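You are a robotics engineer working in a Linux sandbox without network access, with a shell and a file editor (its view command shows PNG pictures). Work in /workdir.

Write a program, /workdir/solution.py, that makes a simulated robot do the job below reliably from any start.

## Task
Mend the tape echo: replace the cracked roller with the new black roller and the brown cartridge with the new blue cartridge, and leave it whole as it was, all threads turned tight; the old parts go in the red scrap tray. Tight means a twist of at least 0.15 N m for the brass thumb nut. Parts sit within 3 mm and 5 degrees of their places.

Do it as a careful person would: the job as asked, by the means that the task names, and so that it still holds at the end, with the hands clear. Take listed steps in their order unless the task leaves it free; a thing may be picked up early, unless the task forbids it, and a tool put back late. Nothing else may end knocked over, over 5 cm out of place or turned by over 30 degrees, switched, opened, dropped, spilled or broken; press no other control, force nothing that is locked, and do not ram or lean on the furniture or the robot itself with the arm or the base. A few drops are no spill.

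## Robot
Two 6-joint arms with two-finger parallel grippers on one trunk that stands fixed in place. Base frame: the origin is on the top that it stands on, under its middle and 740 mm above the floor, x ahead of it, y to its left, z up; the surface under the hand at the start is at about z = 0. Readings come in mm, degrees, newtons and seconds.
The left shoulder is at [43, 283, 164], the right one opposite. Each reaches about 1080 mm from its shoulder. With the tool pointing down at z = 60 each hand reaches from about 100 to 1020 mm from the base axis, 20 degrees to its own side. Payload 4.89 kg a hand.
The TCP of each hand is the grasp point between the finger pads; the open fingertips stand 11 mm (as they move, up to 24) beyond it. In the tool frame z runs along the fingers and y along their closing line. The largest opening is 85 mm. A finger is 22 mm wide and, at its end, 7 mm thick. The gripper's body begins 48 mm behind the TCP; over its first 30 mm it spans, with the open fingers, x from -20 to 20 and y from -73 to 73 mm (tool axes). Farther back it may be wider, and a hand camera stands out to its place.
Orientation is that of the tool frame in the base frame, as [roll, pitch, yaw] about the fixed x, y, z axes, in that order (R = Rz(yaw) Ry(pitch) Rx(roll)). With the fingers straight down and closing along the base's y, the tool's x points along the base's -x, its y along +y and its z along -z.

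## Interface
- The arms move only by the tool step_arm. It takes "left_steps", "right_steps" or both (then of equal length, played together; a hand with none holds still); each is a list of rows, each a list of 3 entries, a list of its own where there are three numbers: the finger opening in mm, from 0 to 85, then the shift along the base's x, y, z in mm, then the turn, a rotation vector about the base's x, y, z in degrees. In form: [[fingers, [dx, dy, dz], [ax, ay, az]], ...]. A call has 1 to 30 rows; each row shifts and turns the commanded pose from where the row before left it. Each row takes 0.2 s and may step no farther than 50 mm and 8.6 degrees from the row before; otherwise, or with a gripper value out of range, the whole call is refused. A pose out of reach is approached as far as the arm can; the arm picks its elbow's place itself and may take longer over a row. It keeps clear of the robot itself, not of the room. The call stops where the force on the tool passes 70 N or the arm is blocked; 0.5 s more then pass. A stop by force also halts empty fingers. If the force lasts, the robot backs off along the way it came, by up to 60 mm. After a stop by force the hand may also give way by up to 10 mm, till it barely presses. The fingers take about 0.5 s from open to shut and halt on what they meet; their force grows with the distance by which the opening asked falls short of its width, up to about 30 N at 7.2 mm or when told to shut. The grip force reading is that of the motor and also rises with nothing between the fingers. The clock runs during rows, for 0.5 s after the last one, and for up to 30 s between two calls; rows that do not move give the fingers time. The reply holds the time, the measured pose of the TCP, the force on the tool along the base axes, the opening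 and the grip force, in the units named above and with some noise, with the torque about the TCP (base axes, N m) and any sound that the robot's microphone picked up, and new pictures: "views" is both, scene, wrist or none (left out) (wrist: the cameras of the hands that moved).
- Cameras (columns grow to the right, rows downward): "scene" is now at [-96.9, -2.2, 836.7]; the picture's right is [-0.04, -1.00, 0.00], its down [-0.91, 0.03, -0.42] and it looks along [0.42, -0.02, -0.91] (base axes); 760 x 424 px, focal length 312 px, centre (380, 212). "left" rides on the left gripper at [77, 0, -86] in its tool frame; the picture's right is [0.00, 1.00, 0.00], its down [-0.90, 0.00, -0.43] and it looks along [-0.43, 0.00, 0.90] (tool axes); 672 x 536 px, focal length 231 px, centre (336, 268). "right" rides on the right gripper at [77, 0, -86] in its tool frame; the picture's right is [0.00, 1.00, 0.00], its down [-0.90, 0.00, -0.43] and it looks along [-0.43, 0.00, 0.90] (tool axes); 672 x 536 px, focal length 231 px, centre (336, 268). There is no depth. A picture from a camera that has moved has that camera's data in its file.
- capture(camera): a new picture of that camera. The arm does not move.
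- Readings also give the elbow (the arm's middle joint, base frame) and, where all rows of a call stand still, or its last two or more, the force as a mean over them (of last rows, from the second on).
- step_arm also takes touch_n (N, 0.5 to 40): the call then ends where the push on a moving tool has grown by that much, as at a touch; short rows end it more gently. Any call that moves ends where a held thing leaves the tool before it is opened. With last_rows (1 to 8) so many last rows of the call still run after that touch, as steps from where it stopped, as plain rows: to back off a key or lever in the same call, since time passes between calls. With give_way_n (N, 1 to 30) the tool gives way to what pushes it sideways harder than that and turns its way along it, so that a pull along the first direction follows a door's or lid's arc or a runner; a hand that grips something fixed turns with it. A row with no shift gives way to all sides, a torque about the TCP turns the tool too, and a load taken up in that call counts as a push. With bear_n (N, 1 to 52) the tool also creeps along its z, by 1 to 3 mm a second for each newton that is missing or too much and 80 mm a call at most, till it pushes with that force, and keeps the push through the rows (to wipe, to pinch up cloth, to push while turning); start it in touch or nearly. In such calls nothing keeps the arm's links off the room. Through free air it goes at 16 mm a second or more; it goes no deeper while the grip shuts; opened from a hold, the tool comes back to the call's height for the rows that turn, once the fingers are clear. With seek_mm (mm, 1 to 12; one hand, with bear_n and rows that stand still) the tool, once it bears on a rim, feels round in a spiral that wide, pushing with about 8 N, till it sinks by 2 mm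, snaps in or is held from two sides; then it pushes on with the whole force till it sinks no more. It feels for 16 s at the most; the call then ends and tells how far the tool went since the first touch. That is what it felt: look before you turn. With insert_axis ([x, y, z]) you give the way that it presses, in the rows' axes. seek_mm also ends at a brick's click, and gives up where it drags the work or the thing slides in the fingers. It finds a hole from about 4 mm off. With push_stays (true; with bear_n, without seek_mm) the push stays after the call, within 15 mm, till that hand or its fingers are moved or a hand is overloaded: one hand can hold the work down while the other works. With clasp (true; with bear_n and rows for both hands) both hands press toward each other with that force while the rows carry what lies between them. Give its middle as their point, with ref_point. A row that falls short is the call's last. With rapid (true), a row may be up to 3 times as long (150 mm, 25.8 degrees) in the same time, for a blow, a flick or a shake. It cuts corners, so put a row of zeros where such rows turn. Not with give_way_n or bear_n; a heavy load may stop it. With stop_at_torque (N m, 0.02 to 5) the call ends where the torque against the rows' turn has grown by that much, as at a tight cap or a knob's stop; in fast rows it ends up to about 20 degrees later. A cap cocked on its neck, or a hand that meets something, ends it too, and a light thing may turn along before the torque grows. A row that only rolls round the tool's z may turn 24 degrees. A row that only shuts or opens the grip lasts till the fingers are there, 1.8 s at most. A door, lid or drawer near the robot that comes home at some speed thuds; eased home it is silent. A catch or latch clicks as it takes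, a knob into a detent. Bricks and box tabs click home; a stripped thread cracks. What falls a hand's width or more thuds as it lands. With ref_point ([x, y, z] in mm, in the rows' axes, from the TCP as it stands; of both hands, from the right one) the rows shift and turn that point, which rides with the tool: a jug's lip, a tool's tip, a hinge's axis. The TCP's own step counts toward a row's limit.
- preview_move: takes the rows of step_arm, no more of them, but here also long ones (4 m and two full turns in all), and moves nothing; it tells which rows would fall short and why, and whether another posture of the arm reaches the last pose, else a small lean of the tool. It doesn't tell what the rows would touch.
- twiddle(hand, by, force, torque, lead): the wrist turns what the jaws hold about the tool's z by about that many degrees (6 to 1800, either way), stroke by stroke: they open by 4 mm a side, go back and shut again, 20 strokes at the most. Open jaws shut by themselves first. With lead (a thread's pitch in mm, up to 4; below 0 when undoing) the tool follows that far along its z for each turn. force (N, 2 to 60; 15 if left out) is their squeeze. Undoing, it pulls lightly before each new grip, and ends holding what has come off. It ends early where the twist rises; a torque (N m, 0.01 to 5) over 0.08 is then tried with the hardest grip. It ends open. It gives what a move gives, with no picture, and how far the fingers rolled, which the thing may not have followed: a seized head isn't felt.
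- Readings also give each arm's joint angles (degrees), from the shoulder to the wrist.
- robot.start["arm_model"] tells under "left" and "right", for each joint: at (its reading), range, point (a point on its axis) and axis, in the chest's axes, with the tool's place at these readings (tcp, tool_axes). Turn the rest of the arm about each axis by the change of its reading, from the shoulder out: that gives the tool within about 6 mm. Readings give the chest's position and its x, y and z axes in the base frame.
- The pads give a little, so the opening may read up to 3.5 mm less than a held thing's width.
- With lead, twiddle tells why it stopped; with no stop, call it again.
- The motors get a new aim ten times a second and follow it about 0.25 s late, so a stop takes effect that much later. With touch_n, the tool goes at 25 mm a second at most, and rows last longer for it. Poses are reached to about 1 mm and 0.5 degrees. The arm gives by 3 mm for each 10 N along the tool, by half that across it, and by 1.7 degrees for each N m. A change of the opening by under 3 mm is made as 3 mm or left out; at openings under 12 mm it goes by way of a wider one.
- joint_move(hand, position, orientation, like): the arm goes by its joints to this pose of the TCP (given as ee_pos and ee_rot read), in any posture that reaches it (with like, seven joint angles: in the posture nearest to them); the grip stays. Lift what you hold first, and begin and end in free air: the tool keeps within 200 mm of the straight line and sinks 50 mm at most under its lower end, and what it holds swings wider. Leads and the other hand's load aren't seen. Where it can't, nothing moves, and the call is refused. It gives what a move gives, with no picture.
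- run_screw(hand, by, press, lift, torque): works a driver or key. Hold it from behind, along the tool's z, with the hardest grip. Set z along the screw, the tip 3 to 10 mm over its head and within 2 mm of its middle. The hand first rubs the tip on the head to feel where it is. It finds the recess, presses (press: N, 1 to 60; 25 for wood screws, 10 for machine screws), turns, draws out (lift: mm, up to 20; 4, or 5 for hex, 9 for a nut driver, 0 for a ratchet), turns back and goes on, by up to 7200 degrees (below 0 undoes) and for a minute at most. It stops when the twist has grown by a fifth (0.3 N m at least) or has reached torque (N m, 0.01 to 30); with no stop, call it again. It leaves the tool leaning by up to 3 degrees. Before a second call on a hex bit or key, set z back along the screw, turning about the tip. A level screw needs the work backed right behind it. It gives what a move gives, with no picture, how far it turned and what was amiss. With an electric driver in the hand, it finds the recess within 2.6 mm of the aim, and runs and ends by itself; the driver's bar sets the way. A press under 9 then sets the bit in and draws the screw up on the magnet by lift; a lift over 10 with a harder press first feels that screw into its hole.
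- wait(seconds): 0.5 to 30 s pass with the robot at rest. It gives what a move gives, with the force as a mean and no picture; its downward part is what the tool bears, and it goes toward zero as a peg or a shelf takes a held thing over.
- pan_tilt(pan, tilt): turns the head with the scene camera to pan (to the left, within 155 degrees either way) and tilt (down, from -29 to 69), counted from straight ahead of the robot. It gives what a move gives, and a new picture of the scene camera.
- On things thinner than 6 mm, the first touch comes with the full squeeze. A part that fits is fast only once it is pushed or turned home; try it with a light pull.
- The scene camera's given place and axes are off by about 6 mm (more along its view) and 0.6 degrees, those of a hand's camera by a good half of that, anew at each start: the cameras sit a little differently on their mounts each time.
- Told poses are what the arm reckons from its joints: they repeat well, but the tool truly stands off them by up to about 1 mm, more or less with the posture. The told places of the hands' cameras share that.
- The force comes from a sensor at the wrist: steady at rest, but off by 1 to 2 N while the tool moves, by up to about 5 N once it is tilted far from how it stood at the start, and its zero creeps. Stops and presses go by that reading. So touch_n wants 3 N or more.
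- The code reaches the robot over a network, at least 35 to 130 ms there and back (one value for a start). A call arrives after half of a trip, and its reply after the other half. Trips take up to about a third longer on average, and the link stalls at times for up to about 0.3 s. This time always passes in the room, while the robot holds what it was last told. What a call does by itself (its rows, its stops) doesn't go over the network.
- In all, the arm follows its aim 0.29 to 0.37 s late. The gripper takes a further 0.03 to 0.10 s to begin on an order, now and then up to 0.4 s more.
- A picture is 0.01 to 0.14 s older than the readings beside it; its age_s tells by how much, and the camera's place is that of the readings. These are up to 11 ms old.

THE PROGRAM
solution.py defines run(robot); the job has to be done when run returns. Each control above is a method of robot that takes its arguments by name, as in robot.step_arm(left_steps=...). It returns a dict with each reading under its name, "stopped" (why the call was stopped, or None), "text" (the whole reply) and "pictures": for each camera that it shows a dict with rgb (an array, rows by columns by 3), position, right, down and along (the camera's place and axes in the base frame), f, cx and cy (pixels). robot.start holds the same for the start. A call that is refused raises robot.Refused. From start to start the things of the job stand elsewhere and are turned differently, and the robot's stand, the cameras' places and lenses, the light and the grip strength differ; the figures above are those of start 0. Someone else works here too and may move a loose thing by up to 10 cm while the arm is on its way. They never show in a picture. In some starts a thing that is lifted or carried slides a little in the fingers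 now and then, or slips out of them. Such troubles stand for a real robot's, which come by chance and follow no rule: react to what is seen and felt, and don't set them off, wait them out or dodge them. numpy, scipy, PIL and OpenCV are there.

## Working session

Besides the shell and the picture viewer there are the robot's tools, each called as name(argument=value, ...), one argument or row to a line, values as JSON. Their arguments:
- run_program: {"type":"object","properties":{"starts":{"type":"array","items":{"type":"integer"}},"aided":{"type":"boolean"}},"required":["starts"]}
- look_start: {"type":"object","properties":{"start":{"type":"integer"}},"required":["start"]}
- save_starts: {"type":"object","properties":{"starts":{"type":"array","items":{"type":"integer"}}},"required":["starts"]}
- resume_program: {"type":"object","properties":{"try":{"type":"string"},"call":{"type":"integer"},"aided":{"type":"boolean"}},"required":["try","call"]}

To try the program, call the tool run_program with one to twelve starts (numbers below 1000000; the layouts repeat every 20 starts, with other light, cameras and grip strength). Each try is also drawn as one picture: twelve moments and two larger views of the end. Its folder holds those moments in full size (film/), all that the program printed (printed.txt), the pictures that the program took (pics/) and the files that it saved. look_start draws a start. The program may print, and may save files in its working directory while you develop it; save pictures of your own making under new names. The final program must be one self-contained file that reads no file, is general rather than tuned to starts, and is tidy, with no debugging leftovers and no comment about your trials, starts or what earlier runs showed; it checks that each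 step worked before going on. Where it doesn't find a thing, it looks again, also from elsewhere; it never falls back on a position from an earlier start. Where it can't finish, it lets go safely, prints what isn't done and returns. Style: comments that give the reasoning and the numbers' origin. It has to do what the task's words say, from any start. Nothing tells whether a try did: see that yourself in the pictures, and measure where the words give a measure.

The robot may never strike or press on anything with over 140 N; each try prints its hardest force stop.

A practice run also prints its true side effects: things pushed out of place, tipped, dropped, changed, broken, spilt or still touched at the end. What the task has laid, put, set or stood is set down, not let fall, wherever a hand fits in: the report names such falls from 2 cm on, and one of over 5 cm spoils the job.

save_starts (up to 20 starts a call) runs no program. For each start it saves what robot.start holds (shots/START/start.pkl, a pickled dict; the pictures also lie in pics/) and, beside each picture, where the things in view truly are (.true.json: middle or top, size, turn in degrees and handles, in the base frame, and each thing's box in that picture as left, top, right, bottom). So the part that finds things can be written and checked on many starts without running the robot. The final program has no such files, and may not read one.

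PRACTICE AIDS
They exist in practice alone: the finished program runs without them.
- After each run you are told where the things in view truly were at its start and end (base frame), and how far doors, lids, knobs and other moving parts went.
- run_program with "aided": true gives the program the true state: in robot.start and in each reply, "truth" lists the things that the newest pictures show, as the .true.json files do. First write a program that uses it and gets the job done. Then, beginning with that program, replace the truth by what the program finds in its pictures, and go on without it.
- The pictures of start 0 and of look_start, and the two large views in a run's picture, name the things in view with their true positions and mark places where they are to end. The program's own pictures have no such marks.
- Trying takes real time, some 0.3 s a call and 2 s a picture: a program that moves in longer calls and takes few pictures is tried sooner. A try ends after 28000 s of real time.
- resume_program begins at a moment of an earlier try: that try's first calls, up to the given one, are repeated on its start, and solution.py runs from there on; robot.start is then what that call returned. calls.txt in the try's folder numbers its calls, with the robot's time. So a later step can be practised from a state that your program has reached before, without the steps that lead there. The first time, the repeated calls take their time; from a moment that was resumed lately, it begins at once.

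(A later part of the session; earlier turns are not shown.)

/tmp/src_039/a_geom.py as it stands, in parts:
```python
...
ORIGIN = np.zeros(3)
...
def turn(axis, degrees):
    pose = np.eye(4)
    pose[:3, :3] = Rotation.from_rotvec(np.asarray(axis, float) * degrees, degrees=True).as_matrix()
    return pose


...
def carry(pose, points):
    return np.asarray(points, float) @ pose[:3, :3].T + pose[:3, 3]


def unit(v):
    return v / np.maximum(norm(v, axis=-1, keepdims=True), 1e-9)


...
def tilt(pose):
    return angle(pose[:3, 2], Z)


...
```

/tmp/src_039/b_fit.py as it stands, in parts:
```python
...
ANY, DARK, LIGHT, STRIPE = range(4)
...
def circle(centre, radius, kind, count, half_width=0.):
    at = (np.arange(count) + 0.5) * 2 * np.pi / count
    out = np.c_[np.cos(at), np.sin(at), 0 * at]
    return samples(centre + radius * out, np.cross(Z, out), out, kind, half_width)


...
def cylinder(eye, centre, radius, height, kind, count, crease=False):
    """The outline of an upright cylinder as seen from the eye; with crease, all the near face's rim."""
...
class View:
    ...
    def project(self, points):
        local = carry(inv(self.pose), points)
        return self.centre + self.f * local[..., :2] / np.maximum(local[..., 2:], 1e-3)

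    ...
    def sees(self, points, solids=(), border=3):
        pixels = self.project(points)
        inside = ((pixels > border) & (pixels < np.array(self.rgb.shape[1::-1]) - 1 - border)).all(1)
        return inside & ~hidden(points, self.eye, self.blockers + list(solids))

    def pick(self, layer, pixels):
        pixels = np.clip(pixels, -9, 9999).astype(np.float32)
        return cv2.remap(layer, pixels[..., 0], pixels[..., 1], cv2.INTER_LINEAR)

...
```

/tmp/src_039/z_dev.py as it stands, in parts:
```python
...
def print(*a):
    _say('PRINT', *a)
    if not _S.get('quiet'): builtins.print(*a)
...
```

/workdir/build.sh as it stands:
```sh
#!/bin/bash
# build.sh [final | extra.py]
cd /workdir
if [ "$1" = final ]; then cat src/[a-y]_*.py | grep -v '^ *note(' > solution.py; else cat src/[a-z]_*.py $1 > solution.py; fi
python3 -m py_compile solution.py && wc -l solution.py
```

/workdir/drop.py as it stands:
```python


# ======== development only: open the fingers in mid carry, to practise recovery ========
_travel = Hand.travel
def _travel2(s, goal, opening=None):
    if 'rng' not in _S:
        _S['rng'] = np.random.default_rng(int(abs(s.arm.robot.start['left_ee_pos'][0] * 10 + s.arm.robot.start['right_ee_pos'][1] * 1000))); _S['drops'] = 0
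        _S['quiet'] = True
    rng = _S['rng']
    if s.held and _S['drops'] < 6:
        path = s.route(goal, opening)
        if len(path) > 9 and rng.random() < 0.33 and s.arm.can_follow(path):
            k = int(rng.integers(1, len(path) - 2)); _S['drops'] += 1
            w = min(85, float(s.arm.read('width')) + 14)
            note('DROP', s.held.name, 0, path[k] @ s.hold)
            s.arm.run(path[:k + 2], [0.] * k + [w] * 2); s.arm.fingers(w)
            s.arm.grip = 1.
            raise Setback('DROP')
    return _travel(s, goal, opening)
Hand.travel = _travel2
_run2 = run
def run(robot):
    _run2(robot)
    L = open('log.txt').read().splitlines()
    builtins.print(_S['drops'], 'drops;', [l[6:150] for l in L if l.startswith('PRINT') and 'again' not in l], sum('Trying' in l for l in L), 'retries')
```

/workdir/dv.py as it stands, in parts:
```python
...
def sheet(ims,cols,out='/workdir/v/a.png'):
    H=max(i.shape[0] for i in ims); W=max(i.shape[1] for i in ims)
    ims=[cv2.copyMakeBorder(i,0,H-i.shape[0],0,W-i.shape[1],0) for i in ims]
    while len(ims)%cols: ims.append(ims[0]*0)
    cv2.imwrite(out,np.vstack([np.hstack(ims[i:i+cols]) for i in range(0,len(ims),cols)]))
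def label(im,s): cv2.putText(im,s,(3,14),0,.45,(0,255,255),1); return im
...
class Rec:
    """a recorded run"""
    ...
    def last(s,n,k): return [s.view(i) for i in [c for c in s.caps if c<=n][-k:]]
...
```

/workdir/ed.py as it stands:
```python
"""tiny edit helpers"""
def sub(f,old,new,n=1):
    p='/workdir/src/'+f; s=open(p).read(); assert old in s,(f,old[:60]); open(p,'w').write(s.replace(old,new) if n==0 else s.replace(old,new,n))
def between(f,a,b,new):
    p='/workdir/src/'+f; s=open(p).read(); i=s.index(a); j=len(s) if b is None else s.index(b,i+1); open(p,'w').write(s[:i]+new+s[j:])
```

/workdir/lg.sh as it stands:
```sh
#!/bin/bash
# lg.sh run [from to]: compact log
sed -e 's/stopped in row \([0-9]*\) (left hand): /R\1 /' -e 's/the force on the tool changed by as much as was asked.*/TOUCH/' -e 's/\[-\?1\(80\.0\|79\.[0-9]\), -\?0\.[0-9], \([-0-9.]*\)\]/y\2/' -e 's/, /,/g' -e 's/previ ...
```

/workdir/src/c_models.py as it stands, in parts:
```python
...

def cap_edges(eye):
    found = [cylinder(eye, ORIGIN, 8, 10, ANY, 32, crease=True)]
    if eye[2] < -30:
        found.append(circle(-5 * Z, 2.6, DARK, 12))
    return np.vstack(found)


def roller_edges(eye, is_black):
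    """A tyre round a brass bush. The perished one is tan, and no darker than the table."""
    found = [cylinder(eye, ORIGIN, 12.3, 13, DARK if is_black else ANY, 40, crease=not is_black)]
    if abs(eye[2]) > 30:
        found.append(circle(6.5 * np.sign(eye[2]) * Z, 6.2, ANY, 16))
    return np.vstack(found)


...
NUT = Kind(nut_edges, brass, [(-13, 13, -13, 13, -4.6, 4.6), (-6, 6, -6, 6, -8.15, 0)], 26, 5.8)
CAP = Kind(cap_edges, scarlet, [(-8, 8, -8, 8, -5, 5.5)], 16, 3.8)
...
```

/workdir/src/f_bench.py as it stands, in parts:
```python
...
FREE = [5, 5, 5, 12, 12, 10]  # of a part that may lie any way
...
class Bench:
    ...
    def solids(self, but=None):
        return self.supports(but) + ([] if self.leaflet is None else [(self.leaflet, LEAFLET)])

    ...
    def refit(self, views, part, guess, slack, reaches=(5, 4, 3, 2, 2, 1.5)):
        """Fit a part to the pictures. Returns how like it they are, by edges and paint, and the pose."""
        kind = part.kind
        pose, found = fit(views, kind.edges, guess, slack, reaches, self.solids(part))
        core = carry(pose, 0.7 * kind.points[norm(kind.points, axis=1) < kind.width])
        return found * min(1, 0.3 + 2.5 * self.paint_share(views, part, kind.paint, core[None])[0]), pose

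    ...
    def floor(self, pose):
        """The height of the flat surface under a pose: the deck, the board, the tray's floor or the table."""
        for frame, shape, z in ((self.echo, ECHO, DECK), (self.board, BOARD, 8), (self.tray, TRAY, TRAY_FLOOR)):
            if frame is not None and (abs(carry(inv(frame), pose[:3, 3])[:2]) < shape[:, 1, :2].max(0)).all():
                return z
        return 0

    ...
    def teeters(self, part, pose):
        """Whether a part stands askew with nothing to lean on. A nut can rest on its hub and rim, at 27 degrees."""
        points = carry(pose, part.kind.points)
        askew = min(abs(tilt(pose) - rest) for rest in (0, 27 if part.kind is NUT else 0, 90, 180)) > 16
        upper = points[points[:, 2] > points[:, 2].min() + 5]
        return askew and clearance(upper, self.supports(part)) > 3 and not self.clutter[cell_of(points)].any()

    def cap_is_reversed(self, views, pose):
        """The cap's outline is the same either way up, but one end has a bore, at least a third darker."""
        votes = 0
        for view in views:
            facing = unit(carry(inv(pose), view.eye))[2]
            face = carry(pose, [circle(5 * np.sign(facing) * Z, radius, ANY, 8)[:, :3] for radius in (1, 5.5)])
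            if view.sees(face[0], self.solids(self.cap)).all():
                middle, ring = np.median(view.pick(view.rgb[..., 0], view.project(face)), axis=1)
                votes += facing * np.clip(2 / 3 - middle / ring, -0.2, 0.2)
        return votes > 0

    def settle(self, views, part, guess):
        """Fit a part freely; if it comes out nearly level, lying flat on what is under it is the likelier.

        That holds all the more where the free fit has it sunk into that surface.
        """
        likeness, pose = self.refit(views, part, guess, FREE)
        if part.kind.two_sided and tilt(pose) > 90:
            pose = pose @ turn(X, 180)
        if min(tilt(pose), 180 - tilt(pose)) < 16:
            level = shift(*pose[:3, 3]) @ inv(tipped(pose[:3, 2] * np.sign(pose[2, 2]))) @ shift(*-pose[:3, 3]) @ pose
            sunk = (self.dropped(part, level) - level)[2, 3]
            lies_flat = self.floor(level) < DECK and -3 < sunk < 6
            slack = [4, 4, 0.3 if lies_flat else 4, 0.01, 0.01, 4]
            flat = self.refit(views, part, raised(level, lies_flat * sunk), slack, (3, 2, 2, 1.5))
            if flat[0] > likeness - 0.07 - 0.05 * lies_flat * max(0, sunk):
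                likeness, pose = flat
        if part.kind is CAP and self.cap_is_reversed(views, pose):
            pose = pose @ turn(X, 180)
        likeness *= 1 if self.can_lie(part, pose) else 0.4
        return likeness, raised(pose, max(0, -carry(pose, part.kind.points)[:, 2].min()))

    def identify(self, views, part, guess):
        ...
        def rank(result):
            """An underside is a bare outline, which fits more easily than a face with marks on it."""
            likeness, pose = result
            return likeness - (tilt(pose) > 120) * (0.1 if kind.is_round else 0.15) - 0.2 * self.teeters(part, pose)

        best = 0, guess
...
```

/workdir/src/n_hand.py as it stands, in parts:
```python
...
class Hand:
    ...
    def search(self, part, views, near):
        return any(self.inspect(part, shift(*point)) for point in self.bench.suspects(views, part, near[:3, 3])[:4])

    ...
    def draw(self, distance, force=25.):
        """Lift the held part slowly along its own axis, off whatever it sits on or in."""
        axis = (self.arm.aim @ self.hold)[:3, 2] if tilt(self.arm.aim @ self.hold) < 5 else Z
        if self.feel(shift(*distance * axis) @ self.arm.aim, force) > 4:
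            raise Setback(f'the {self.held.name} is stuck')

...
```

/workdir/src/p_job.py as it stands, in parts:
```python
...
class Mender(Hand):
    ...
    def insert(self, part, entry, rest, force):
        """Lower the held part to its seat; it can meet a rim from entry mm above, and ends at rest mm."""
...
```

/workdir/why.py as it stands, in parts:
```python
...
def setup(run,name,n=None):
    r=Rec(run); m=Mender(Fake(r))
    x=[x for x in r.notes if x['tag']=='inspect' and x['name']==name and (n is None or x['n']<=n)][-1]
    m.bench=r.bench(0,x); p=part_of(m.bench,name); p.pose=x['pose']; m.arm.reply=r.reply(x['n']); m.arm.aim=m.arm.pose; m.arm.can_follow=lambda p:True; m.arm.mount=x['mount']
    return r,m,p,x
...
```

```bash
cd /workdir; cat > /tmp/e.py <<'E'
import sys; sys.path.insert(0,'/workdir')
from ed import *
between('f_bench.py','    def cap_is_reversed(','    def settle(','''    def is_reversed(self, views, part, pose):
        """Whether a cap or a nut lies the other way round than fitted; the outline would be the same.

        The dark bore tells. The cap has it at one end only, where it is a third darker at least.
        The nut's opens 3.6 mm farther out on the hub's side, and the hub also props up the wheel.
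        """
        def dimness(view, z):
            rings = carry(pose, [circle(z * Z, radius, ANY, 12)[:, :3] for radius in (1.7, 4.5)])
            return np.divide(*view.pick(view.rgb[..., 0] + 1, view.project(rings)).mean(1))

        votes = 0
        for view in views:
            facing = unit(carry(inv(pose), view.eye))[2]
            if view.sees(pose[None, :3, 3], self.solids(part))[0]:
                top = 2 / 3 if part.kind is CAP else dimness(view, np.sign(facing) * 4.55)
                votes += facing * (top - dimness(view, np.sign(facing) * part.kind.foot))
        if part.kind is NUT:
            on_hub, on_wheel = np.minimum(abs(pose[2, 3] - self.floor(pose) - np.array([NUT.foot, 4.55])), 4)
            votes += 0.04 * pose[2, 2] * (on_hub - on_wheel)
        return votes > 0.03

''')
sub('f_bench.py','''        if part.kind is CAP and self.cap_is_reversed(views, pose):
            pose = pose @ turn(X, 180)
''','')
sub('f_bench.py','''            pose = pose @ turn(X, 180)
        if min(tilt(pose), 180 - tilt(pose)) < 16:''','''            pose = pose @ turn(X, 180)
        if part.kind in (CAP, NUT) and self.is_reversed(views, part, pose):
            likeness, pose = self.refit(views, part, pose @ turn(X, 180), FREE)
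        if min(tilt(pose), 180 - tilt(pose)) < 16:''')
E
python3 /tmp/e.py; cat > /tmp/flt.py <<'E'
import sys,re
n=0
for l in sys.stdin:
    m=re.search(r'old ([\d.]+) new ([\d.]+) tilt (\d+)/(\w+) (\[.*\]|None)',l)
    if not m: print(l.rstrip()); continue
    o,nw,t,tt=float(m[1]),float(m[2]),int(m[3]),m[4]
    if tt=='None' or 'ABSENT' in l: continue
    e=max(abs(float(x)) for x in m[5].strip('[]').split()); tt=int(tt); d=abs(t-tt)
    if 'roller' in l: d=min(d,abs(180-t-tt))
    if d>10 or e>2.5 or nw<0.7 or tt>30: print(l.rstrip())
    else: n+=1
print(n,'fine')
E
(python3 -u idtest.py "nut,cap" $(ls runs | grep '^038') > /tmp/id38.txt 2>&1 & python3 -u idtest.py "nut,cap" $(ls runs | grep '^039') > /tmp/id39.txt 2>&1; wait); cat /tmp/id3[89].txt | python3 /tmp/flt.py
```

```text
153 565 left thumb nut near old 0.88 new 0.94 tilt 180/180 [ 0.8  0.7 -0.8] z 5 0.7s
153 571 left thumb nut near old 0.89 new 0.89 tilt 180/180 [ 0.6  0.4 -0.8] z 5 0.7s
153 594 left thumb nut near old 0.79 new 0.79 tilt 89/90 [0.2 0.9 0.4] z 12 1.5s
/workdir/src/f_bench.py:300: RuntimeWarning: invalid value encountered in divide
  return np.divide(*view.pick(view.rgb[..., 0] + 1, view.project(rings)).mean(1))
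155 250 red cap near old 0.92 new 0.78 tilt 180/180 [-0.8  0.1 -1. ] z 6 9.0s
155 256 red cap near old 0.93 new 0.82 tilt 180/180 [-0.8  0.3 -1. ] z 6 8.1s
155 389 red cap near old 0.96 new 0.82 tilt 180/180 [-1.  0. -1.] z 6 6.5s
155 412 red cap near old 0.74 new 0.75 tilt 90/86 [-1.9  0.2  0. ] z 8 8.1s
155 418 red cap near old 0.77 new 0.78 tilt 91/86 [-1.7  0.3  0.8] z 9 1.4s
155 488 red cap near old 0.60 new 0.84 tilt 99/86 [-1.2  0.9  0.7] z 9 1.4s
155 494 red cap near old 0.66 new 0.91 tilt 96/86 [-1.4  1.   0.5] z 9 1.4s
155 519 red cap near old 0.89 new 0.89 tilt 96/86 [-1.1  0.6  0.5] z 9 1.4s
155 543 red cap near old 0.73 new 0.81 tilt 97/86 [-1.   1.1  0.6] z 9 1.4s
155 561 red cap near old 0.81 new 0.73 tilt 85/86 [-0.2  0.6  0.5] z 8 6.3s
155 587 red cap near old 0.92 new 0.81 tilt 180/180 [-0.   0.2 -1. ] z 6 7.7s
155 620 red cap near old 0.94 new 0.81 tilt 180/180 [-1.2  1.1 -1. ] z 6 7.8s
155 653 red cap near old 0.94 new 0.83 tilt 180/180 [-0.6  0.3 -1. ] z 6 7.7s
155 686 red cap near old 0.94 new 0.82 tilt 180/180 [-0.4  0.9 -1. ] z 6 7.2s
155 719 red cap near old 0.93 new 0.81 tilt 180/180 [-0.7  0.9 -1. ] z 6 7.0s
160 703 right thumb nut near old 0.77 new 0.77 tilt 0/180 [ 0.8  0.2 -0.4] z 8 8.3s
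160 719 right thumb nut near old 0.90 new 0.90 tilt 180/180 [ 1.2 -0.2 -0.8] z 5 0.6s
160 744 right thumb nut near old 0.75 new 0.74 tilt 90/90 [ 0.6 -0.3  0.7] z 13 7.5s
160 750 right thumb nut near old 0.73 new 0.74 tilt 90/90 [ 0.7 -0.2  1. ] z 13 7.0s
161 165 right thumb nut near old 0.82 new 0.82 tilt 180/180 [ 0.7  0.  -1.5] z 84 7.3s
161 190 right thumb nut near old 0.83 new 0.86 tilt 180/180 [-0.1  0.6 -0.8] z 5 5.9s
161 215 right thumb nut near old 0.88 new 0.88 tilt 180/180 [ 0.2  0.7 -0.8] z 5 5.9s
164 562 right thumb nut near old 0.93 new 0.93 tilt 180/180 [-0.1  0.1 -0.8] z 5 0.6s
164 587 right thumb nut near old 0.81 new 0.81 tilt 89/90 [0.2 0.5 0.4] z 12 1.4s
199 fine
```

```bash
cd /workdir; cat > /tmp/e.py <<'E'
import sys; sys.path.insert(0,'/workdir')
from ed import *
sub('f_bench.py','np.divide(*view.pick(view.rgb[..., 0] + 1, view.project(rings)).mean(1))','np.divide(*view.pick(view.rgb[..., 0], view.project(rings)).mean(1) + 1)')
between('c_models.py','def cap_edges(','def roller_edges','''def cap_edges(eye):
    return cylinder(eye, ORIGIN, 8, 10, ANY, 32, crease=True)


''')
sub('f_bench.py','''            """An underside is a bare outline, which fits more easily than a face with marks on it."""
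            likeness, pose = result
            return likeness - (tilt(pose) > 120) * (0.1 if kind.is_round else 0.15) - 0.2 * self.teeters(part, pose)
''','''            """A box's underside is a bare outline, which fits more easily than a face with marks on it."""
            likeness, pose = result
            return likeness - 0.15 * (tilt(pose) > 120 and not kind.is_round) - 0.2 * self.teeters(part, pose)
''')
E
python3 /tmp/e.py
(python3 -u idtest.py "nut,cap" $(ls runs | grep '^038') > /tmp/id38.txt 2>&1 & python3 -u idtest.py "nut,cap" $(ls runs | grep '^039') > /tmp/id39.txt 2>&1; wait); cat /tmp/id3[89].txt | python3 /tmp/flt.py | cut -c1-110
```

```text
153 565 left thumb nut near old 0.88 new 0.94 tilt 180/180 [ 0.8  0.7 -0.8] z 5 0.7s
153 571 left thumb nut near old 0.89 new 0.89 tilt 180/180 [ 0.6  0.4 -0.8] z 5 0.7s
153 594 left thumb nut near old 0.79 new 0.79 tilt 89/90 [0.2 0.9 0.4] z 12 1.6s
155 250 red cap near old 0.92 new 0.92 tilt 180/180 [-0.8  0.  -1. ] z 6 0.7s
155 256 red cap near old 0.93 new 0.93 tilt 180/180 [-0.8  0.3 -1. ] z 6 0.6s
155 389 red cap near old 0.96 new 0.96 tilt 180/180 [-1.  0. -1.] z 6 0.6s
155 412 red cap near old 0.74 new 0.75 tilt 90/86 [-1.9  0.2  0. ] z 8 7.8s
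155 418 red cap near old 0.77 new 0.78 tilt 91/86 [-1.7  0.3  0.8] z 9 1.4s
155 488 red cap near old 0.60 new 0.84 tilt 99/86 [-1.2  0.9  0.7] z 9 1.3s
155 494 red cap near old 0.66 new 0.91 tilt 84/86 [-0.5  0.7  0.6] z 9 1.3s
155 519 red cap near old 0.89 new 0.89 tilt 96/86 [-1.1  0.6  0.5] z 9 1.3s
155 543 red cap near old 0.73 new 0.81 tilt 97/86 [-1.   1.1  0.6] z 9 1.2s
155 561 red cap near old 0.81 new 0.82 tilt 84/86 [-0.2  0.6  0.5] z 8 1.4s
155 587 red cap near old 0.92 new 0.93 tilt 180/180 [-0.   0.2 -1. ] z 6 0.6s
155 620 red cap near old 0.94 new 0.93 tilt 180/180 [-1.1  1.1 -1. ] z 6 0.6s
155 653 red cap near old 0.94 new 0.93 tilt 180/180 [-0.6  0.3 -1. ] z 6 0.5s
155 686 red cap near old 0.94 new 0.94 tilt 180/180 [-0.4  0.9 -1. ] z 6 0.5s
155 719 red cap near old 0.93 new 0.92 tilt 180/180 [-0.7  0.9 -1. ] z 6 0.6s
160 703 right thumb nut near old 0.77 new 0.84 tilt 180/180 [ 1.   0.1 -0.7] z 5 0.7s
160 719 right thumb nut near old 0.90 new 0.90 tilt 180/180 [ 1.2 -0.2 -0.8] z 5 0.7s
160 744 right thumb nut near old 0.75 new 0.74 tilt 90/90 [ 0.6 -0.3  0.7] z 13 7.4s
160 750 right thumb nut near old 0.73 new 0.74 tilt 90/90 [ 0.7 -0.2  1. ] z 13 7.3s
161 165 right thumb nut near old 0.82 new 0.82 tilt 180/180 [ 0.7 -0.  -1.5] z 84 0.8s
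161 190 right thumb nut near old 0.83 new 0.86 tilt 180/180 [-0.1  0.6 -0.8] z 5 0.7s
161 215 right thumb nut near old 0.88 new 0.88 tilt 180/180 [ 0.2  0.7 -0.8] z 5 0.5s
164 562 right thumb nut near old 0.93 new 0.93 tilt 180/180 [-0.1  0.1 -0.8] z 5 0.7s
164 587 right thumb nut near old 0.81 new 0.81 tilt 89/90 [0.2 0.5 0.4] z 12 1.5s
199 fine
```

```bash
cd /workdir; awk 'length>120{print FILENAME": "FNR}' src/[a-y]*.py; ./build.sh drop.py; df -h /workdir | tail -1
```

```text
2008 solution.py
/dev/vda        252G  3.8G   78G   5% /
```

run_program(
  starts=[155,161,162,163,166,167,168,169],
  aided=true,
)

```text
start 155: the program ran to its end; ended at 700 s after 466 calls; force stops 0; side effects: none; picture: runs/040_start155/film.png
truly, at the start (base frame, mm): green tape echo middle [235.0, -26.0, 65.0], turned -101.0 degrees; new black roller middle [368.0, 160.0, 15.0], turned -45.0 degrees; blue cartridge middle [343.0, 253.0, 18.0], turned -54.0 degrees; cream head cover middle [262.0, -31.0, 107.0], turned -101.0 degrees; brass thumb nut middle [278.0, 53.0, 122.0], turned -101.0 degrees; brass thumb nut middle [247.0, -115.0, 122.0], turned -101.0 degrees; scrap tray top [347.0, -279.0, 4.0], turned -103.0 degrees; tape echo leaflet middle [580.0, -20.0, 133.0], turned -90.0 degrees; green t-shirt middle [566.0, -397.0, 34.0], its own corners (two of the hem, then the upper outer ends) [[497.0, -397.0, 2.0], [554.0, -397.0, 1.0], [595.0, -491.0, 1.0], [507.0, -315.0, 5.0]], the middle of its top edge [657.0, -402.0, 2.0], 21% lying open; spares board middle [377.0, 226.0, 4.0], turned -90.0 degrees; napkin middle [582.0, 362.0, 18.0], its own corners [[606.0, 471.0, 1.0], [562.0, 389.0, 2.0], [546.0, 230.0, 1.0], [634.0, 339.0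, 1.0]], 26% lying open; red scrap tray middle [347.0, -279.0, 13.0], turned -103.0 degrees
truly, at the end (base frame, mm): green tape echo middle [235.0, -26.0, 65.0], turned -101.0 degrees; new black roller middle [238.0, -65.0, 90.0], turned -45.0 degrees; blue cartridge middle [343.0, 253.0, 18.0], turned -54.0 degrees; cream head cover middle [368.0, 437.0, 27.0], turned -90.0 degrees; red roller cap middle [409.0, -120.0, 8.0], turned 88.0 degrees; brass thumb nut middle [264.0, 158.0, 7.0], turned 21.0 degrees; brass thumb nut middle [408.0, -148.0, 7.0], turned -8.0 degrees; cracked roller middle [360.0, -244.0, 11.0], turned -73.0 degrees; brown cartridge middle [268.0, 1.0, 90.0], turned -101.0 degrees; scrap tray top [347.0, -279.0, 4.0], turned -103.0 degrees
5 drops; ['Stopped: too many setbacks. Not done: click on the red cap; scrap the brown cartridge; fit the blue cartridge; put on the cover; tighten the lef'] 14 retries

start 161: the program ran to its end; ended at 818 s after 496 calls; force stops 0; side effects: none; picture: runs/040_start161/film.png
truly, at the start (base frame, mm): green tape echo middle [268.0, -62.0, 65.0], turned -102.0 degrees; new black roller middle [335.0, 162.0, 15.0], turned 32.0 degrees; blue cartridge middle [316.0, 256.0, 18.0], turned -9.0 degrees; cream head cover middle [295.0, -68.0, 107.0], turned -102.0 degrees; brass thumb nut middle [313.0, 15.0, 122.0], turned -102.0 degrees; brass thumb nut middle [277.0, -151.0, 122.0], turned -102.0 degrees; scrap tray top [255.0, -328.0, 4.0], turned -89.0 degrees; tape echo leaflet middle [530.0, -70.0, 133.0], turned -90.0 degrees; green t-shirt middle [516.0, -447.0, 34.0], its own corners (two of the hem, then the upper outer ends) [[447.0, -447.0, 2.0], [504.0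, -447.0, 1.0], [545.0, -541.0, 1.0], [457.0, -365.0, 5.0]], the middle of its top edge [607.0, -452.0, 2.0], 21% lying open; spares board middle [297.0, 189.0, 4.0], turned -94.0 degrees; napkin middle [532.0, 312.0, 18.0], its own corners [[556.0, 421.0, 1.0], [512.0, 339.0, 2.0], [496.0, 180.0, 1.0], [584.0, 289.0, 1.0]], 26% lying open
truly, at the end (base frame, mm): green tape echo middle [268.0, -62.0, 65.0], turned -102.0 degrees; new black roller middle [292.0, 82.0, 12.0], turned -168.0 degrees; blue cartridge middle [316.0, 256.0, 18.0], turned -9.0 degrees; cream head cover middle [391.0, 404.0, 27.0], turned -100.0 degrees; red roller cap middle [176.0, 172.0, 6.0], turned -91.0 degrees; brass thumb nut middle [353.0, 95.0, 7.0], turned 46.0 degrees; brass thumb nut middle [235.0, 213.0, 7.0], turned 143.0 degrees; cracked roller middle [264.0, -292.0, 11.0], turned -90.0 degrees; brown cartridge middle [302.0, -37.0, 90.0], turned -102.0 degrees; scrap tray top [255.0, -328.0, 4.0], turned -89.0 degrees
5 drops; ['Stopped: too many setbacks. Not done: fit the new roller; click on the red cap; scrap the brown cartridge; fit the blue cartridge; put on the co'] 14 retries

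start 162: the program ran to its end; ended at 833 s after 546 calls; force stops 0; side effects: none; picture: runs/040_start162/film.png
truly, at the start (base frame, mm): green tape echo middle [253.0, 32.0, 65.0], turned -100.0 degrees; new black roller middle [367.0, 203.0, 13.0], turned 81.0 degrees; blue cartridge middle [453.0, 233.0, 18.0], turned -48.0 degrees; cream head cover middle [281.0, 27.0, 107.0], turned -100.0 degrees; brass thumb nut middle [295.0, 111.0, 122.0], turned -100.0 degrees; brass thumb nut middle [266.0, -57.0, 122.0], turned -100.0 degrees; scrap tray top [435.0, -223.0, 4.0], turned -95.0 degrees; tape echo leaflet middle [631.0, 33.0, 133.0], turned -90.0 degrees; spares board middle [403.0, 280.0, 4.0], turned -93.0 degrees; napkin middle [632.0, 412.0, 18.0], its own corners [[656.0, 521.0, 1.0], [612.0, 439.0, 2.0], [596.0, 280.0, 1.0], [684.0, 389.0, 1.0]], 26% lying open; red scrap tray middle [435.0, -223.0, 13.0], turned -95.0 degrees
truly, at the end (base frame, mm): green tape echo middle [253.0, 32.0, 65.0], turned -100.0 degrees; new black roller middle [258.0, -7.0, 90.0], turned 11.0 degrees; blue cartridge middle [453.0, 232.0, 18.0], turned -49.0 degrees; cream head cover middle [368.0, 483.0, 27.0], turned -90.0 degrees; red roller cap middle [249.0, -35.0, 88.0], turned -142.0 degrees; brass thumb nut middle [464.0, 92.0, 7.0], turned -8.0 degrees; brass thumb nut middle [272.0, -220.0, 7.0], turned -23.0 degrees; cracked roller middle [415.0, -181.0, 11.0], turned -29.0 degrees; brown cartridge middle [286.0, 58.0, 90.0], turned -100.0 degrees; scrap tray top [435.0, -223.0, 4.0], turned -95.0 degrees
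4 drops; ['Stopped: too many setbacks. Not done: click on the red cap; scrap the brown cartridge; fit the blue cartridge; put on the cover; tighten the lef'] 13 retries

start 163: the program ran to its end; ended at 866 s after 538 calls; force stops 0; side effects: none; picture: runs/040_start163/film.png
truly, at the start (base frame, mm): green tape echo middle [286.0, 31.0, 65.0], turned -93.0 degrees; new black roller middle [402.0, 259.0, 15.0], turned 96.0 degrees; blue cartridge middle [322.0, 325.0, 18.0], turned -105.0 degrees; cream head cover middle [314.0, 30.0, 107.0], turned -93.0 degrees; brass thumb nut middle [318.0, 115.0, 122.0], turned -93.0 degrees; brass thumb nut middle [310.0, -55.0, 122.0], turned -93.0 degrees; scrap tray top [323.0, -228.0, 4.0], turned -117.0 degrees; tape echo leaflet middle [585.0, 52.0, 133.0], turned -90.0 degrees; green t-shirt middle [566.0, -347.0, 34.0], its own corners (two of the hem, then the upper outer ends) [[497.0, -347.0, 2.0], [554.0, -347.0, 1.0], [595.0, -441.0, 1.0], [507.0, -265.0, 5.0]], the middle of its top edge [657.0, -352.0, 2.0], 21% lying open; napkin middle [582.0, 412.0, 18.0], its own corners [[606.0, 521.0, 1.0], [562.0, 439.0, 2.0], [546.0, 280.0, 1.0], [634.0, 389.0, 1.0]], 26% lying open; red scrap tray middle [323.0, -228.0, 13.0], turned -117.0 degrees; spares board middle [351.0, 285.0, 4.0], turned -86.0 degrees
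truly, at the end (base frame, mm): green tape echo middle [286.0, 31.0, 65.0], turned -93.0 degrees; new black roller middle [295.0, -7.0, 90.0], turned -138.0 degrees; blue cartridge middle [322.0, 325.0, 18.0], turned -105.0 degrees; cream head cover middle [360.0, 492.0, 27.0], turned -93.0 degrees; red roller cap middle [480.0, -123.0, 8.0], turned -159.0 degrees; brass thumb nut middle [448.0, 315.0, 7.0], turned 53.0 degrees; brass thumb nut middle [215.0, -188.0, 7.0], turned -7.0 degrees; cracked roller middle [321.0, -188.0, 11.0], turned -24.0 degrees; brown cartridge middle [316.0, 62.0, 90.0], turned -93.0 degrees; scrap tray top [323.0, -228.0, 4.0], turned -117.0 degrees; tape echo leaflet middle [585.0, 52.0, 133.0], turned -90.0 degrees
4 drops; ['Stopped: too many setbacks. Not done: click on the red cap; scrap the brown cartridge; fit the blue cartridge; put on the cover; tighten the lef'] 13 retries

start 166: the program ran to its end; ended at 1247 s after 819 calls; force stops 0; side effects: none; picture: runs/040_start166/film.png
truly, at the start (base frame, mm): green tape echo middle [184.0, -76.0, 65.0], turned -97.0 degrees; new black roller middle [275.0, 169.0, 13.0], turned 20.0 degrees; blue cartridge middle [350.0, 256.0, 18.0], turned 15.0 degrees; cream head cover middle [212.0, -79.0, 107.0], turned -97.0 degrees; brass thumb nut middle [222.0, 5.0, 122.0], turned -97.0 degrees; brass thumb nut middle [202.0, -163.0, 122.0], turned -97.0 degrees; scrap tray top [307.0, -325.0, 4.0], turned -78.0 degrees; tape echo leaflet middle [533.0, -65.0, 133.0], turned -90.0 degrees; green t-shirt middle [516.0, -447.0, 34.0], its own corners (two of the hem, then the upper outer ends) [[447.0, -447.0, 2.0], [504.0, -447.0, 1.0], [545.0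, -541.0, 1.0], [457.0, -365.0, 5.0]], the middle of its top edge [607.0, -452.0, 2.0], 21% lying open; spares board middle [331.0, 187.0, 4.0], turned -93.0 degrees
truly, at the end (base frame, mm): green tape echo middle [184.0, -76.0, 65.0], turned -97.0 degrees; cream head cover middle [213.0, -80.0, 107.0], turned -97.0 degrees; brass thumb nut middle [222.0, 6.0, 122.0], turned -100.0 degrees; brass thumb nut middle [202.0, -163.0, 122.0], turned -37.0 degrees; cracked roller middle [297.0, -293.0, 11.0], turned -89.0 degrees; brown cartridge middle [320.0, -348.0, 14.0], turned -105.0 degrees; scrap tray top [307.0, -326.0, 4.0], turned -78.0 degrees
5 drops; ['The tape echo is mended, and the old parts are in the tray.'] 5 retries

start 167: the program ran to its end; ended at 644 s after 407 calls; force stops 0; side effects: none; picture: runs/040_start167/film.png
truly, at the start (base frame, mm): green tape echo middle [266.0, -68.0, 65.0], turned -95.0 degrees; new black roller middle [366.0, 185.0, 15.0], turned -91.0 degrees; blue cartridge middle [422.0, 255.0, 18.0], turned -59.0 degrees; cream head cover middle [294.0, -70.0, 107.0], turned -95.0 degrees; brass thumb nut middle [302.0, 14.0, 122.0], turned -95.0 degrees; brass thumb nut middle [287.0, -155.0, 122.0], turned -95.0 degrees; scrap tray top [400.0, -330.0, 4.0], turned -79.0 degrees; tape echo leaflet middle [630.0, -77.0, 133.0], turned -90.0 degrees; green t-shirt middle [616.0, -447.0, 34.0], its own corners (two of the hem, then the upper outer ends) [[547.0, -447.0, 2.0], [604.0, -447.0, 1.0], [645.0, -541.0, 1.0], [557.0, -365.0, 5.0]], the middle of its top edge [707.0, -452.0, 2.0], 21% lying open; red scrap tray middle [400.0, -330.0, 13.0], turned -79.0 degrees; spares board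 middle [415.0, 186.0, 4.0], turned -93.0 degrees; napkin middle [632.0, 312.0, 18.0], its own corners [[656.0, 421.0, 1.0], [612.0, 339.0, 2.0], [596.0, 180.0, 1.0], [684.0, 289.0, 1.0]], 26% lying open
truly, at the end (base frame, mm): green tape echo middle [266.0, -68.0, 65.0], turned -95.0 degrees; new black roller middle [332.0, 396.0, 12.0], turned 78.0 degrees; blue cartridge middle [422.0, 255.0, 18.0], turned -59.0 degrees; cream head cover middle [448.0, -20.0, 27.0], turned -90.0 degrees; red roller cap middle [288.0, -292.0, 6.0], turned -90.0 degrees; brass thumb nut middle [280.0, 180.0, 7.0], turned -23.0 degrees; brass thumb nut middle [457.0, -164.0, 7.0], turned -8.0 degrees; cracked roller middle [384.0, -291.0, 11.0], turned -105.0 degrees; brown cartridge middle [297.0, -38.0, 90.0], turned -95.0 degrees; scrap tray top [400.0, -330.0, 4.0], turned -79.0 degrees
1 drops; ['Stopped: the new roller is not to be seen. Not done: fit the new roller; click on the red cap; scrap the brown cartridge; fit the blue cartridge'] 1 retries

start 168: the program ran to its end; ended at 1078 s after 648 calls; force stops 0; side effects: none; picture: runs/040_start168/film.png
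truly, at the start (base frame, mm): green tape echo middle [225.0, -59.0, 65.0], turned -99.0 degrees; new black roller middle [364.0, 161.0, 15.0], turned 144.0 degrees; blue cartridge middle [443.0, 242.0, 18.0], turned 14.0 degrees; cream head cover middle [252.0, -63.0, 107.0], turned -99.0 degrees; brass thumb nut middle [265.0, 21.0, 122.0], turned -99.0 degrees; brass thumb nut middle [240.0, -147.0, 122.0], turned -99.0 degrees; scrap tray top [400.0, -321.0, 4.0], turned -112.0 degrees; green t-shirt middle [616.0, -447.0, 34.0], its own corners (two of the hem, then the upper outer ends) [[547.0, -447.0, 2.0], [604.0, -447.0, 1.0], [644.0, -541.0, 1.0], [557.0, -365.0, 5.0]], the middle of its top edge [707.0, -453.0, 2.0], 21% lying open; spares board middle [400.0, 180.0, 4.0], turned -90.0 degrees; tape echo leaflet middle [631.0, -75.0, 133.0], turned -92.0 degrees; napkin middle [632.0, 312.0, 18.0], its own corners [[656.0, 421.0, 1.0], [612.0, 339.0, 2.0], [596.0, 180.0, 1.0], [684.0, 289.0, 1.0]], 26% lying open; red scrap tray middle [400.0, -321.0, 13.0], turned -112.0 degrees
truly, at the end (base frame, mm): green tape echo middle [224.0, -59.0, 65.0], turned -98.0 degrees; cream head cover middle [253.0, -63.0, 107.0], turned -98.0 degrees; brass thumb nut middle [265.0, 21.0, 122.0], turned -24.0 degrees; brass thumb nut middle [240.0, -147.0, 122.0], turned -54.0 degrees; cracked roller middle [392.0, -276.0, 11.0], turned -104.0 degrees; brown cartridge middle [392.0, -340.0, 14.0], turned -105.0 degrees; scrap tray top [400.0, -321.0, 4.0], turned -112.0 degrees
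2 drops; ['The tape echo is mended, and the old parts are in the tray.'] 2 retries

start 169: the program ran to its end; ended at 1400 s after 935 calls; force stops 0; side effects: none; picture: runs/040_start169/film.png
truly, at the start (base frame, mm): green tape echo middle [242.0, -60.0, 65.0], turned -88.0 degrees; new black roller middle [408.0, 124.0, 15.0], turned -78.0 degrees; blue cartridge middle [393.0, 232.0, 18.0], turned 169.0 degrees; cream head cover middle [270.0, -59.0, 107.0], turned -88.0 degrees; brass thumb nut middle [267.0, 26.0, 122.0], turned -88.0 degrees; brass thumb nut middle [273.0, -144.0, 122.0], turned -88.0 degrees; scrap tray top [380.0, -320.0, 4.0], turned -105.0 degrees; green t-shirt middle [616.0, -447.0, 34.0], its own corners (two of the hem, then the upper outer ends) [[547.0, -447.0, 2.0], [604.0, -447.0, 1.0], [644.0, -541.0, 1.0], [557.0, -365.0, 5.0]], the middle of its top edge [707.0, -453.0, 2.0], 21% lying open; tape echo leaflet middle [633.0, -78.0, 133.0], turned -91.0 degrees; spares board middle [370.0, 177.0, 4.0], turned -96.0 degrees; red scrap tray middle [380.0, -320.0, 13.0], turned -105.0 degrees; napkin middle [632.0, 312.0, 18.0], its own corners [[656.0, 421.0, 1.0], [612.0, 339.0, 2.0], [596.0, 180.0, 1.0], [684.0, 289.0, 1.0]], 26% lying open
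truly, at the end (base frame, mm): green tape echo middle [242.0, -60.0, 65.0], turned -88.0 degrees; cream head cover middle [269.0, -58.0, 107.0], turned -88.0 degrees; brass thumb nut middle [267.0, 26.0, 122.0], turned 17.0 degrees; brass thumb nut middle [273.0, -144.0, 122.0], turned 30.0 degrees; cracked roller middle [399.0, -275.0, 11.0], turned 79.0 degrees; brown cartridge middle [368.0, -332.0, 14.0], turned -90.0 degrees; scrap tray top [380.0, -320.0, 4.0], turned -105.0 degrees
6 drops; ['The tape echo is mended, and the old parts are in the tray.'] 8 retries
```

```bash
cd /workdir; for s in 155 161 162 163 167; do echo "== $s"; grep "^PRINT" runs/040_start$s/log.txt | cut -c7-90 | uniq -c; grep "inspect" runs/040_start$s/log.txt | tail -4 | cut -c1-150; done
```

```text
== 155
      5 Trying again: DROP.
      9 Trying again: the fingers cannot get at the red cap.
      1 Stopped: too many setbacks. Not done: click on the red cap; scrap the brown cartridg
  * 436 inspect red cap 0.80 [ 408.4 -119.5    8.2] tilt 88.0 yaw -171.0 | err [-1.1  0.5  0.2] t86 y88.0
  * 444 inspect red cap 0.81 [ 408.9 -119.7    8.1] tilt 89.1 yaw -169.6 | err [-0.6  0.2  0.1] t86 y88.0
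  * 452 inspect red cap 0.84 [ 408.6 -119.6    8.1] tilt 88.3 yaw -170.6 | err [-0.9  0.3  0.2] t86 y88.0
  * 460 inspect red cap 0.79 [ 408.5 -119.6    8.2] tilt 88.0 yaw -170.7 | err [-1.   0.3  0.2] t86 y88.0
== 161
      5 Trying again: DROP.
      9 Trying again: the fingers cannot get at the new roller.
      1 Stopped: too many setbacks. Not done: fit the new roller; click on the red cap; scra
  * 468 inspect new roller 0.84 [292.4  82.7  12.4] tilt 88.5 yaw -77.0 | err [0.4 0.7 0.4] t90 y-168.0
  * 476 inspect new roller 0.80 [292.3  82.4  11.8] tilt 89.1 yaw -76.5 | err [ 0.3  0.4 -0.2] t90 y-168.0
  * 484 inspect new roller 0.74 [292.4  83.   12.8] tilt 88.6 yaw 96.2 | err [0.4 1.  0.8] t90 y-168.0
  * 490 inspect new roller 0.77 [292.3  82.6  12.3] tilt 88.9 yaw -119.1 | err [0.3 0.6 0.3] t90 y-168.0
== 162
      4 Trying again: DROP.
      3 Trying again: the fingers cannot get at the red cap.
      2 Trying again: the fingers met something above the red cap.
      2 Trying again: the fingers cannot get at the red cap.
      1 Trying again: the fingers met something above the red cap.
      1 Trying again: the fingers cannot get at the red cap.
      1 Stopped: too many setbacks. Not done: click on the red cap; scrap the brown cartridg
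  * 507 inspect red cap 0.87 [249.4 -35.1  87.1] tilt 83.2 yaw -47.9 | err [ 0.7 -0.5 -0.8] t86 y-142.0
  * 515 inspect red cap 0.88 [249.4 -35.3  87. ] tilt 82.4 yaw -48.2 | err [ 0.7 -0.7 -1. ] t86 y-142.0
  * 523 inspect red cap 0.88 [249.4 -35.1  87.8] tilt 96.9 yaw -47.9 | err [ 0.   0.3 -0.3] t86 y-142.0
  * 540 inspect red cap 0.91 [249.3 -35.2  87.2] tilt 97.1 yaw -48.1 | err [ 0.   0.2 -0.9] t86 y-142.0
== 163
      4 Trying again: DROP.
      9 Trying again: the fingers cannot get at the red cap.
      1 Stopped: too many setbacks. Not done: click on the red cap; scrap the brown cartridg
  * 508 inspect red cap 0.76 [ 481.  -122.9   13.1] tilt 83.0 yaw -86.2 | err [ 1.  -0.4  5.2] t86 y-159.0
  * 516 inspect red cap 0.79 [ 480.9 -122.2   12.6] tilt 92.3 yaw -75.6 | err [0.8 1.3 4.6] t86 y-159.0
  * 524 inspect red cap 0.79 [ 480.4 -123.1    9.5] tilt 82.1 yaw -85.7 | err [ 0.5 -0.6  1.6] t86 y-159.0
  * 532 inspect red cap 0.78 [ 481.  -122.9   13.3] tilt 82.4 yaw -83.9 | err [ 1.1 -0.4  5.3] t86 y-159.0
== 167
      1 Trying again: DROP.
      1 Stopped: the new roller is not to be seen. Not done: fit the new roller; click on th
  * 385 inspect new roller 0.57 [415.6 238.4  45.5] tilt 79.0 yaw 63.6 | err [  83.6 -157.6   33.5] t90 y78.0
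  * 391 inspect new roller 0.54 [388.3 224.   29.1] tilt 38.8 yaw 45.4 | err [  56.3 -172.    17.1] t90 y78.0
  * 397 inspect new roller 0.31 [401.1 239.1  11.9] tilt 31.4 yaw 44.8 | err [  69.1 -156.9   -0.1] t90 y78.0
  * 403 inspect new roller 0.21 [267.  -20.6  88.5] tilt 76.3 yaw -10.5 | err [ -65.  -416.6   76.5] t90 y78.0
```

```bash
cd /workdir; cat > /tmp/q.py <<'E'
import sys; sys.path.insert(0,'/workdir')
from why import *
ims=[]
for run,name in (('040_start155','red cap'),('040_start161','new roller'),('040_start162','red cap'),('040_start163','red cap')):
    r,m,p,x=setup(run,name)
    for v in r.last(x['n'],2): ims.append(label(draw(v,p.kind.edges,p.pose,(),sc=2,crop=420),run[-3:]))
r=Rec('040_start167'); n0=[x['n'] for x in r.notes if x['tag']=='DROP'][0]
print(n0,[(x['n'],round(x['score'],2),x['pose'][:3,3].round()) for x in r.notes if x['n']>=n0 and x['tag']=='inspect'],[c for c in r.caps if c>n0])
sheet(ims,4)
E
python3 /tmp/q.py; ./lg.sh 040_start162 440 480 | grep -v " pv\| echo echo" | cut -c1-150 | head -40
```

```text
284 [(295, np.float64(0.45), array([316.,  64.,  83.])), (310, np.float64(0.58), array([389., 229.,  29.])), (316, np.float64(0.57), array([384., 233.,  30.])), (361, np.float64(0.38), array([316., -12., 105.])), (385, np.float64(0.57), array([416., 238.,  45.])), (391, np.float64(0.54), array([388., 224.,  29.])), (397, np.float64(0.31), array([401., 239.,  12.])), (403, np.float64(0.21), array([267., -21.,  89.]))] [292, 295, 298, 301, 304, 307, 310, 313, 316, 330, 358, 361, 364, 367, 370, 373, 376, 379, 382, 385, 388, 391, 394, 397, 400, 403]
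441 t645 step 7 [258.3,-8.2,174.6] y179.9 F [-0.1,-0.9,1.1] w 84.8 
444 t647 step 4 [328.0,-7.9,209.5] y179.9 F [-0.4,-0.2,0.0] w 84.8 
 * 445 inspect red cap 0.84 [249.6 -35.3 86.7] tilt 82.7 yaw -48.1 | err [ 0.9 -0.7 -1.2] t86 y-142.0
447 t651 step 7 [249.5,-35.1,163.8] y179.9 F [0.2,-0.7,0.9] w 84.8 
450 t653 step 5 [319.8,-35.0,198.5] y179.9 F [-0.1,-0.8,0.1] w 84.8 
 * 451 inspect red cap 0.88 [249.8 -35.1 86.5] tilt 85.5 yaw -46.2 | err [ 1.1 -0.5 -1.4] t86 y-142.0
PRINT Trying again: the fingers cannot get at the red cap.
453 t668 step 3 [319.9,-35.2,229.1] y179.9 F [-0.4,-1.1,0.0] w 84.8 
455 t670 step 7 [249.6,-35.0,162.7] y179.9 F [-0.2,-0.8,1.0] w 84.8 
458 t672 step 5 [320.0,-34.8,186.7] y179.9 F [-0.4,-1.0,0.7] w 84.8 
 * 459 inspect red cap 0.85 [249.4 -35.2 87.7] tilt 94.6 yaw -46.4 | err [ 0. 0.2 -0.4] t86 y-142.0
PRINT Trying again: the fingers cannot get at the red cap.
461 t685 step 3 [320.4,-35.0,216.6] y179.9 F [-0.1,-0.9,-0.3] w 84.8 
463 t687 step 6 [249.2,-35.3,162.7] y179.9 F [-0.3,-0.8,0.9] w 84.8 
466 t689 step 5 [319.5,-34.8,188.0] y179.9 F [-0.5,-0.8,0.2] w 84.8 
 * 467 inspect red cap 0.82 [249.8 -35. 87. ] tilt 95.0 yaw -46.7 | err [ 0.5 0.4 -1. ] t86 y-142.0
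PRINT Trying again: the fingers cannot get at the red cap.
469 t703 step 3 [319.8,-34.8,217.8] y179.9 F [0.2,-1.0,0.5] w 84.8 
471 t705 step 6 [250.0,-34.9,162.3] y179.9 F [0.2,-1.0,1.3] w 84.8 
474 t707 step 5 [320.4,-35.0,187.3] y179.9 F [-0.5,-0.8,0.2] w 84.8 
 * 475 inspect red cap 0.87 [249.7 -35.1 87.2] tilt 94.6 yaw -46.3 | err [ 0.4 0.3 -0.8] t86 y-142.0
479 t717 step 17 [214.6,-13.1,134.9] [158.8,42.7,115.1] F [-0.5,-0.4,0.7] w 25.2 
 * 480 confirm red cap 0.93 [249.2 -35.4 87.7] tilt 94.6 yaw -46.3 | err [-0.1 0. -0.4] t86 y-142.0
```

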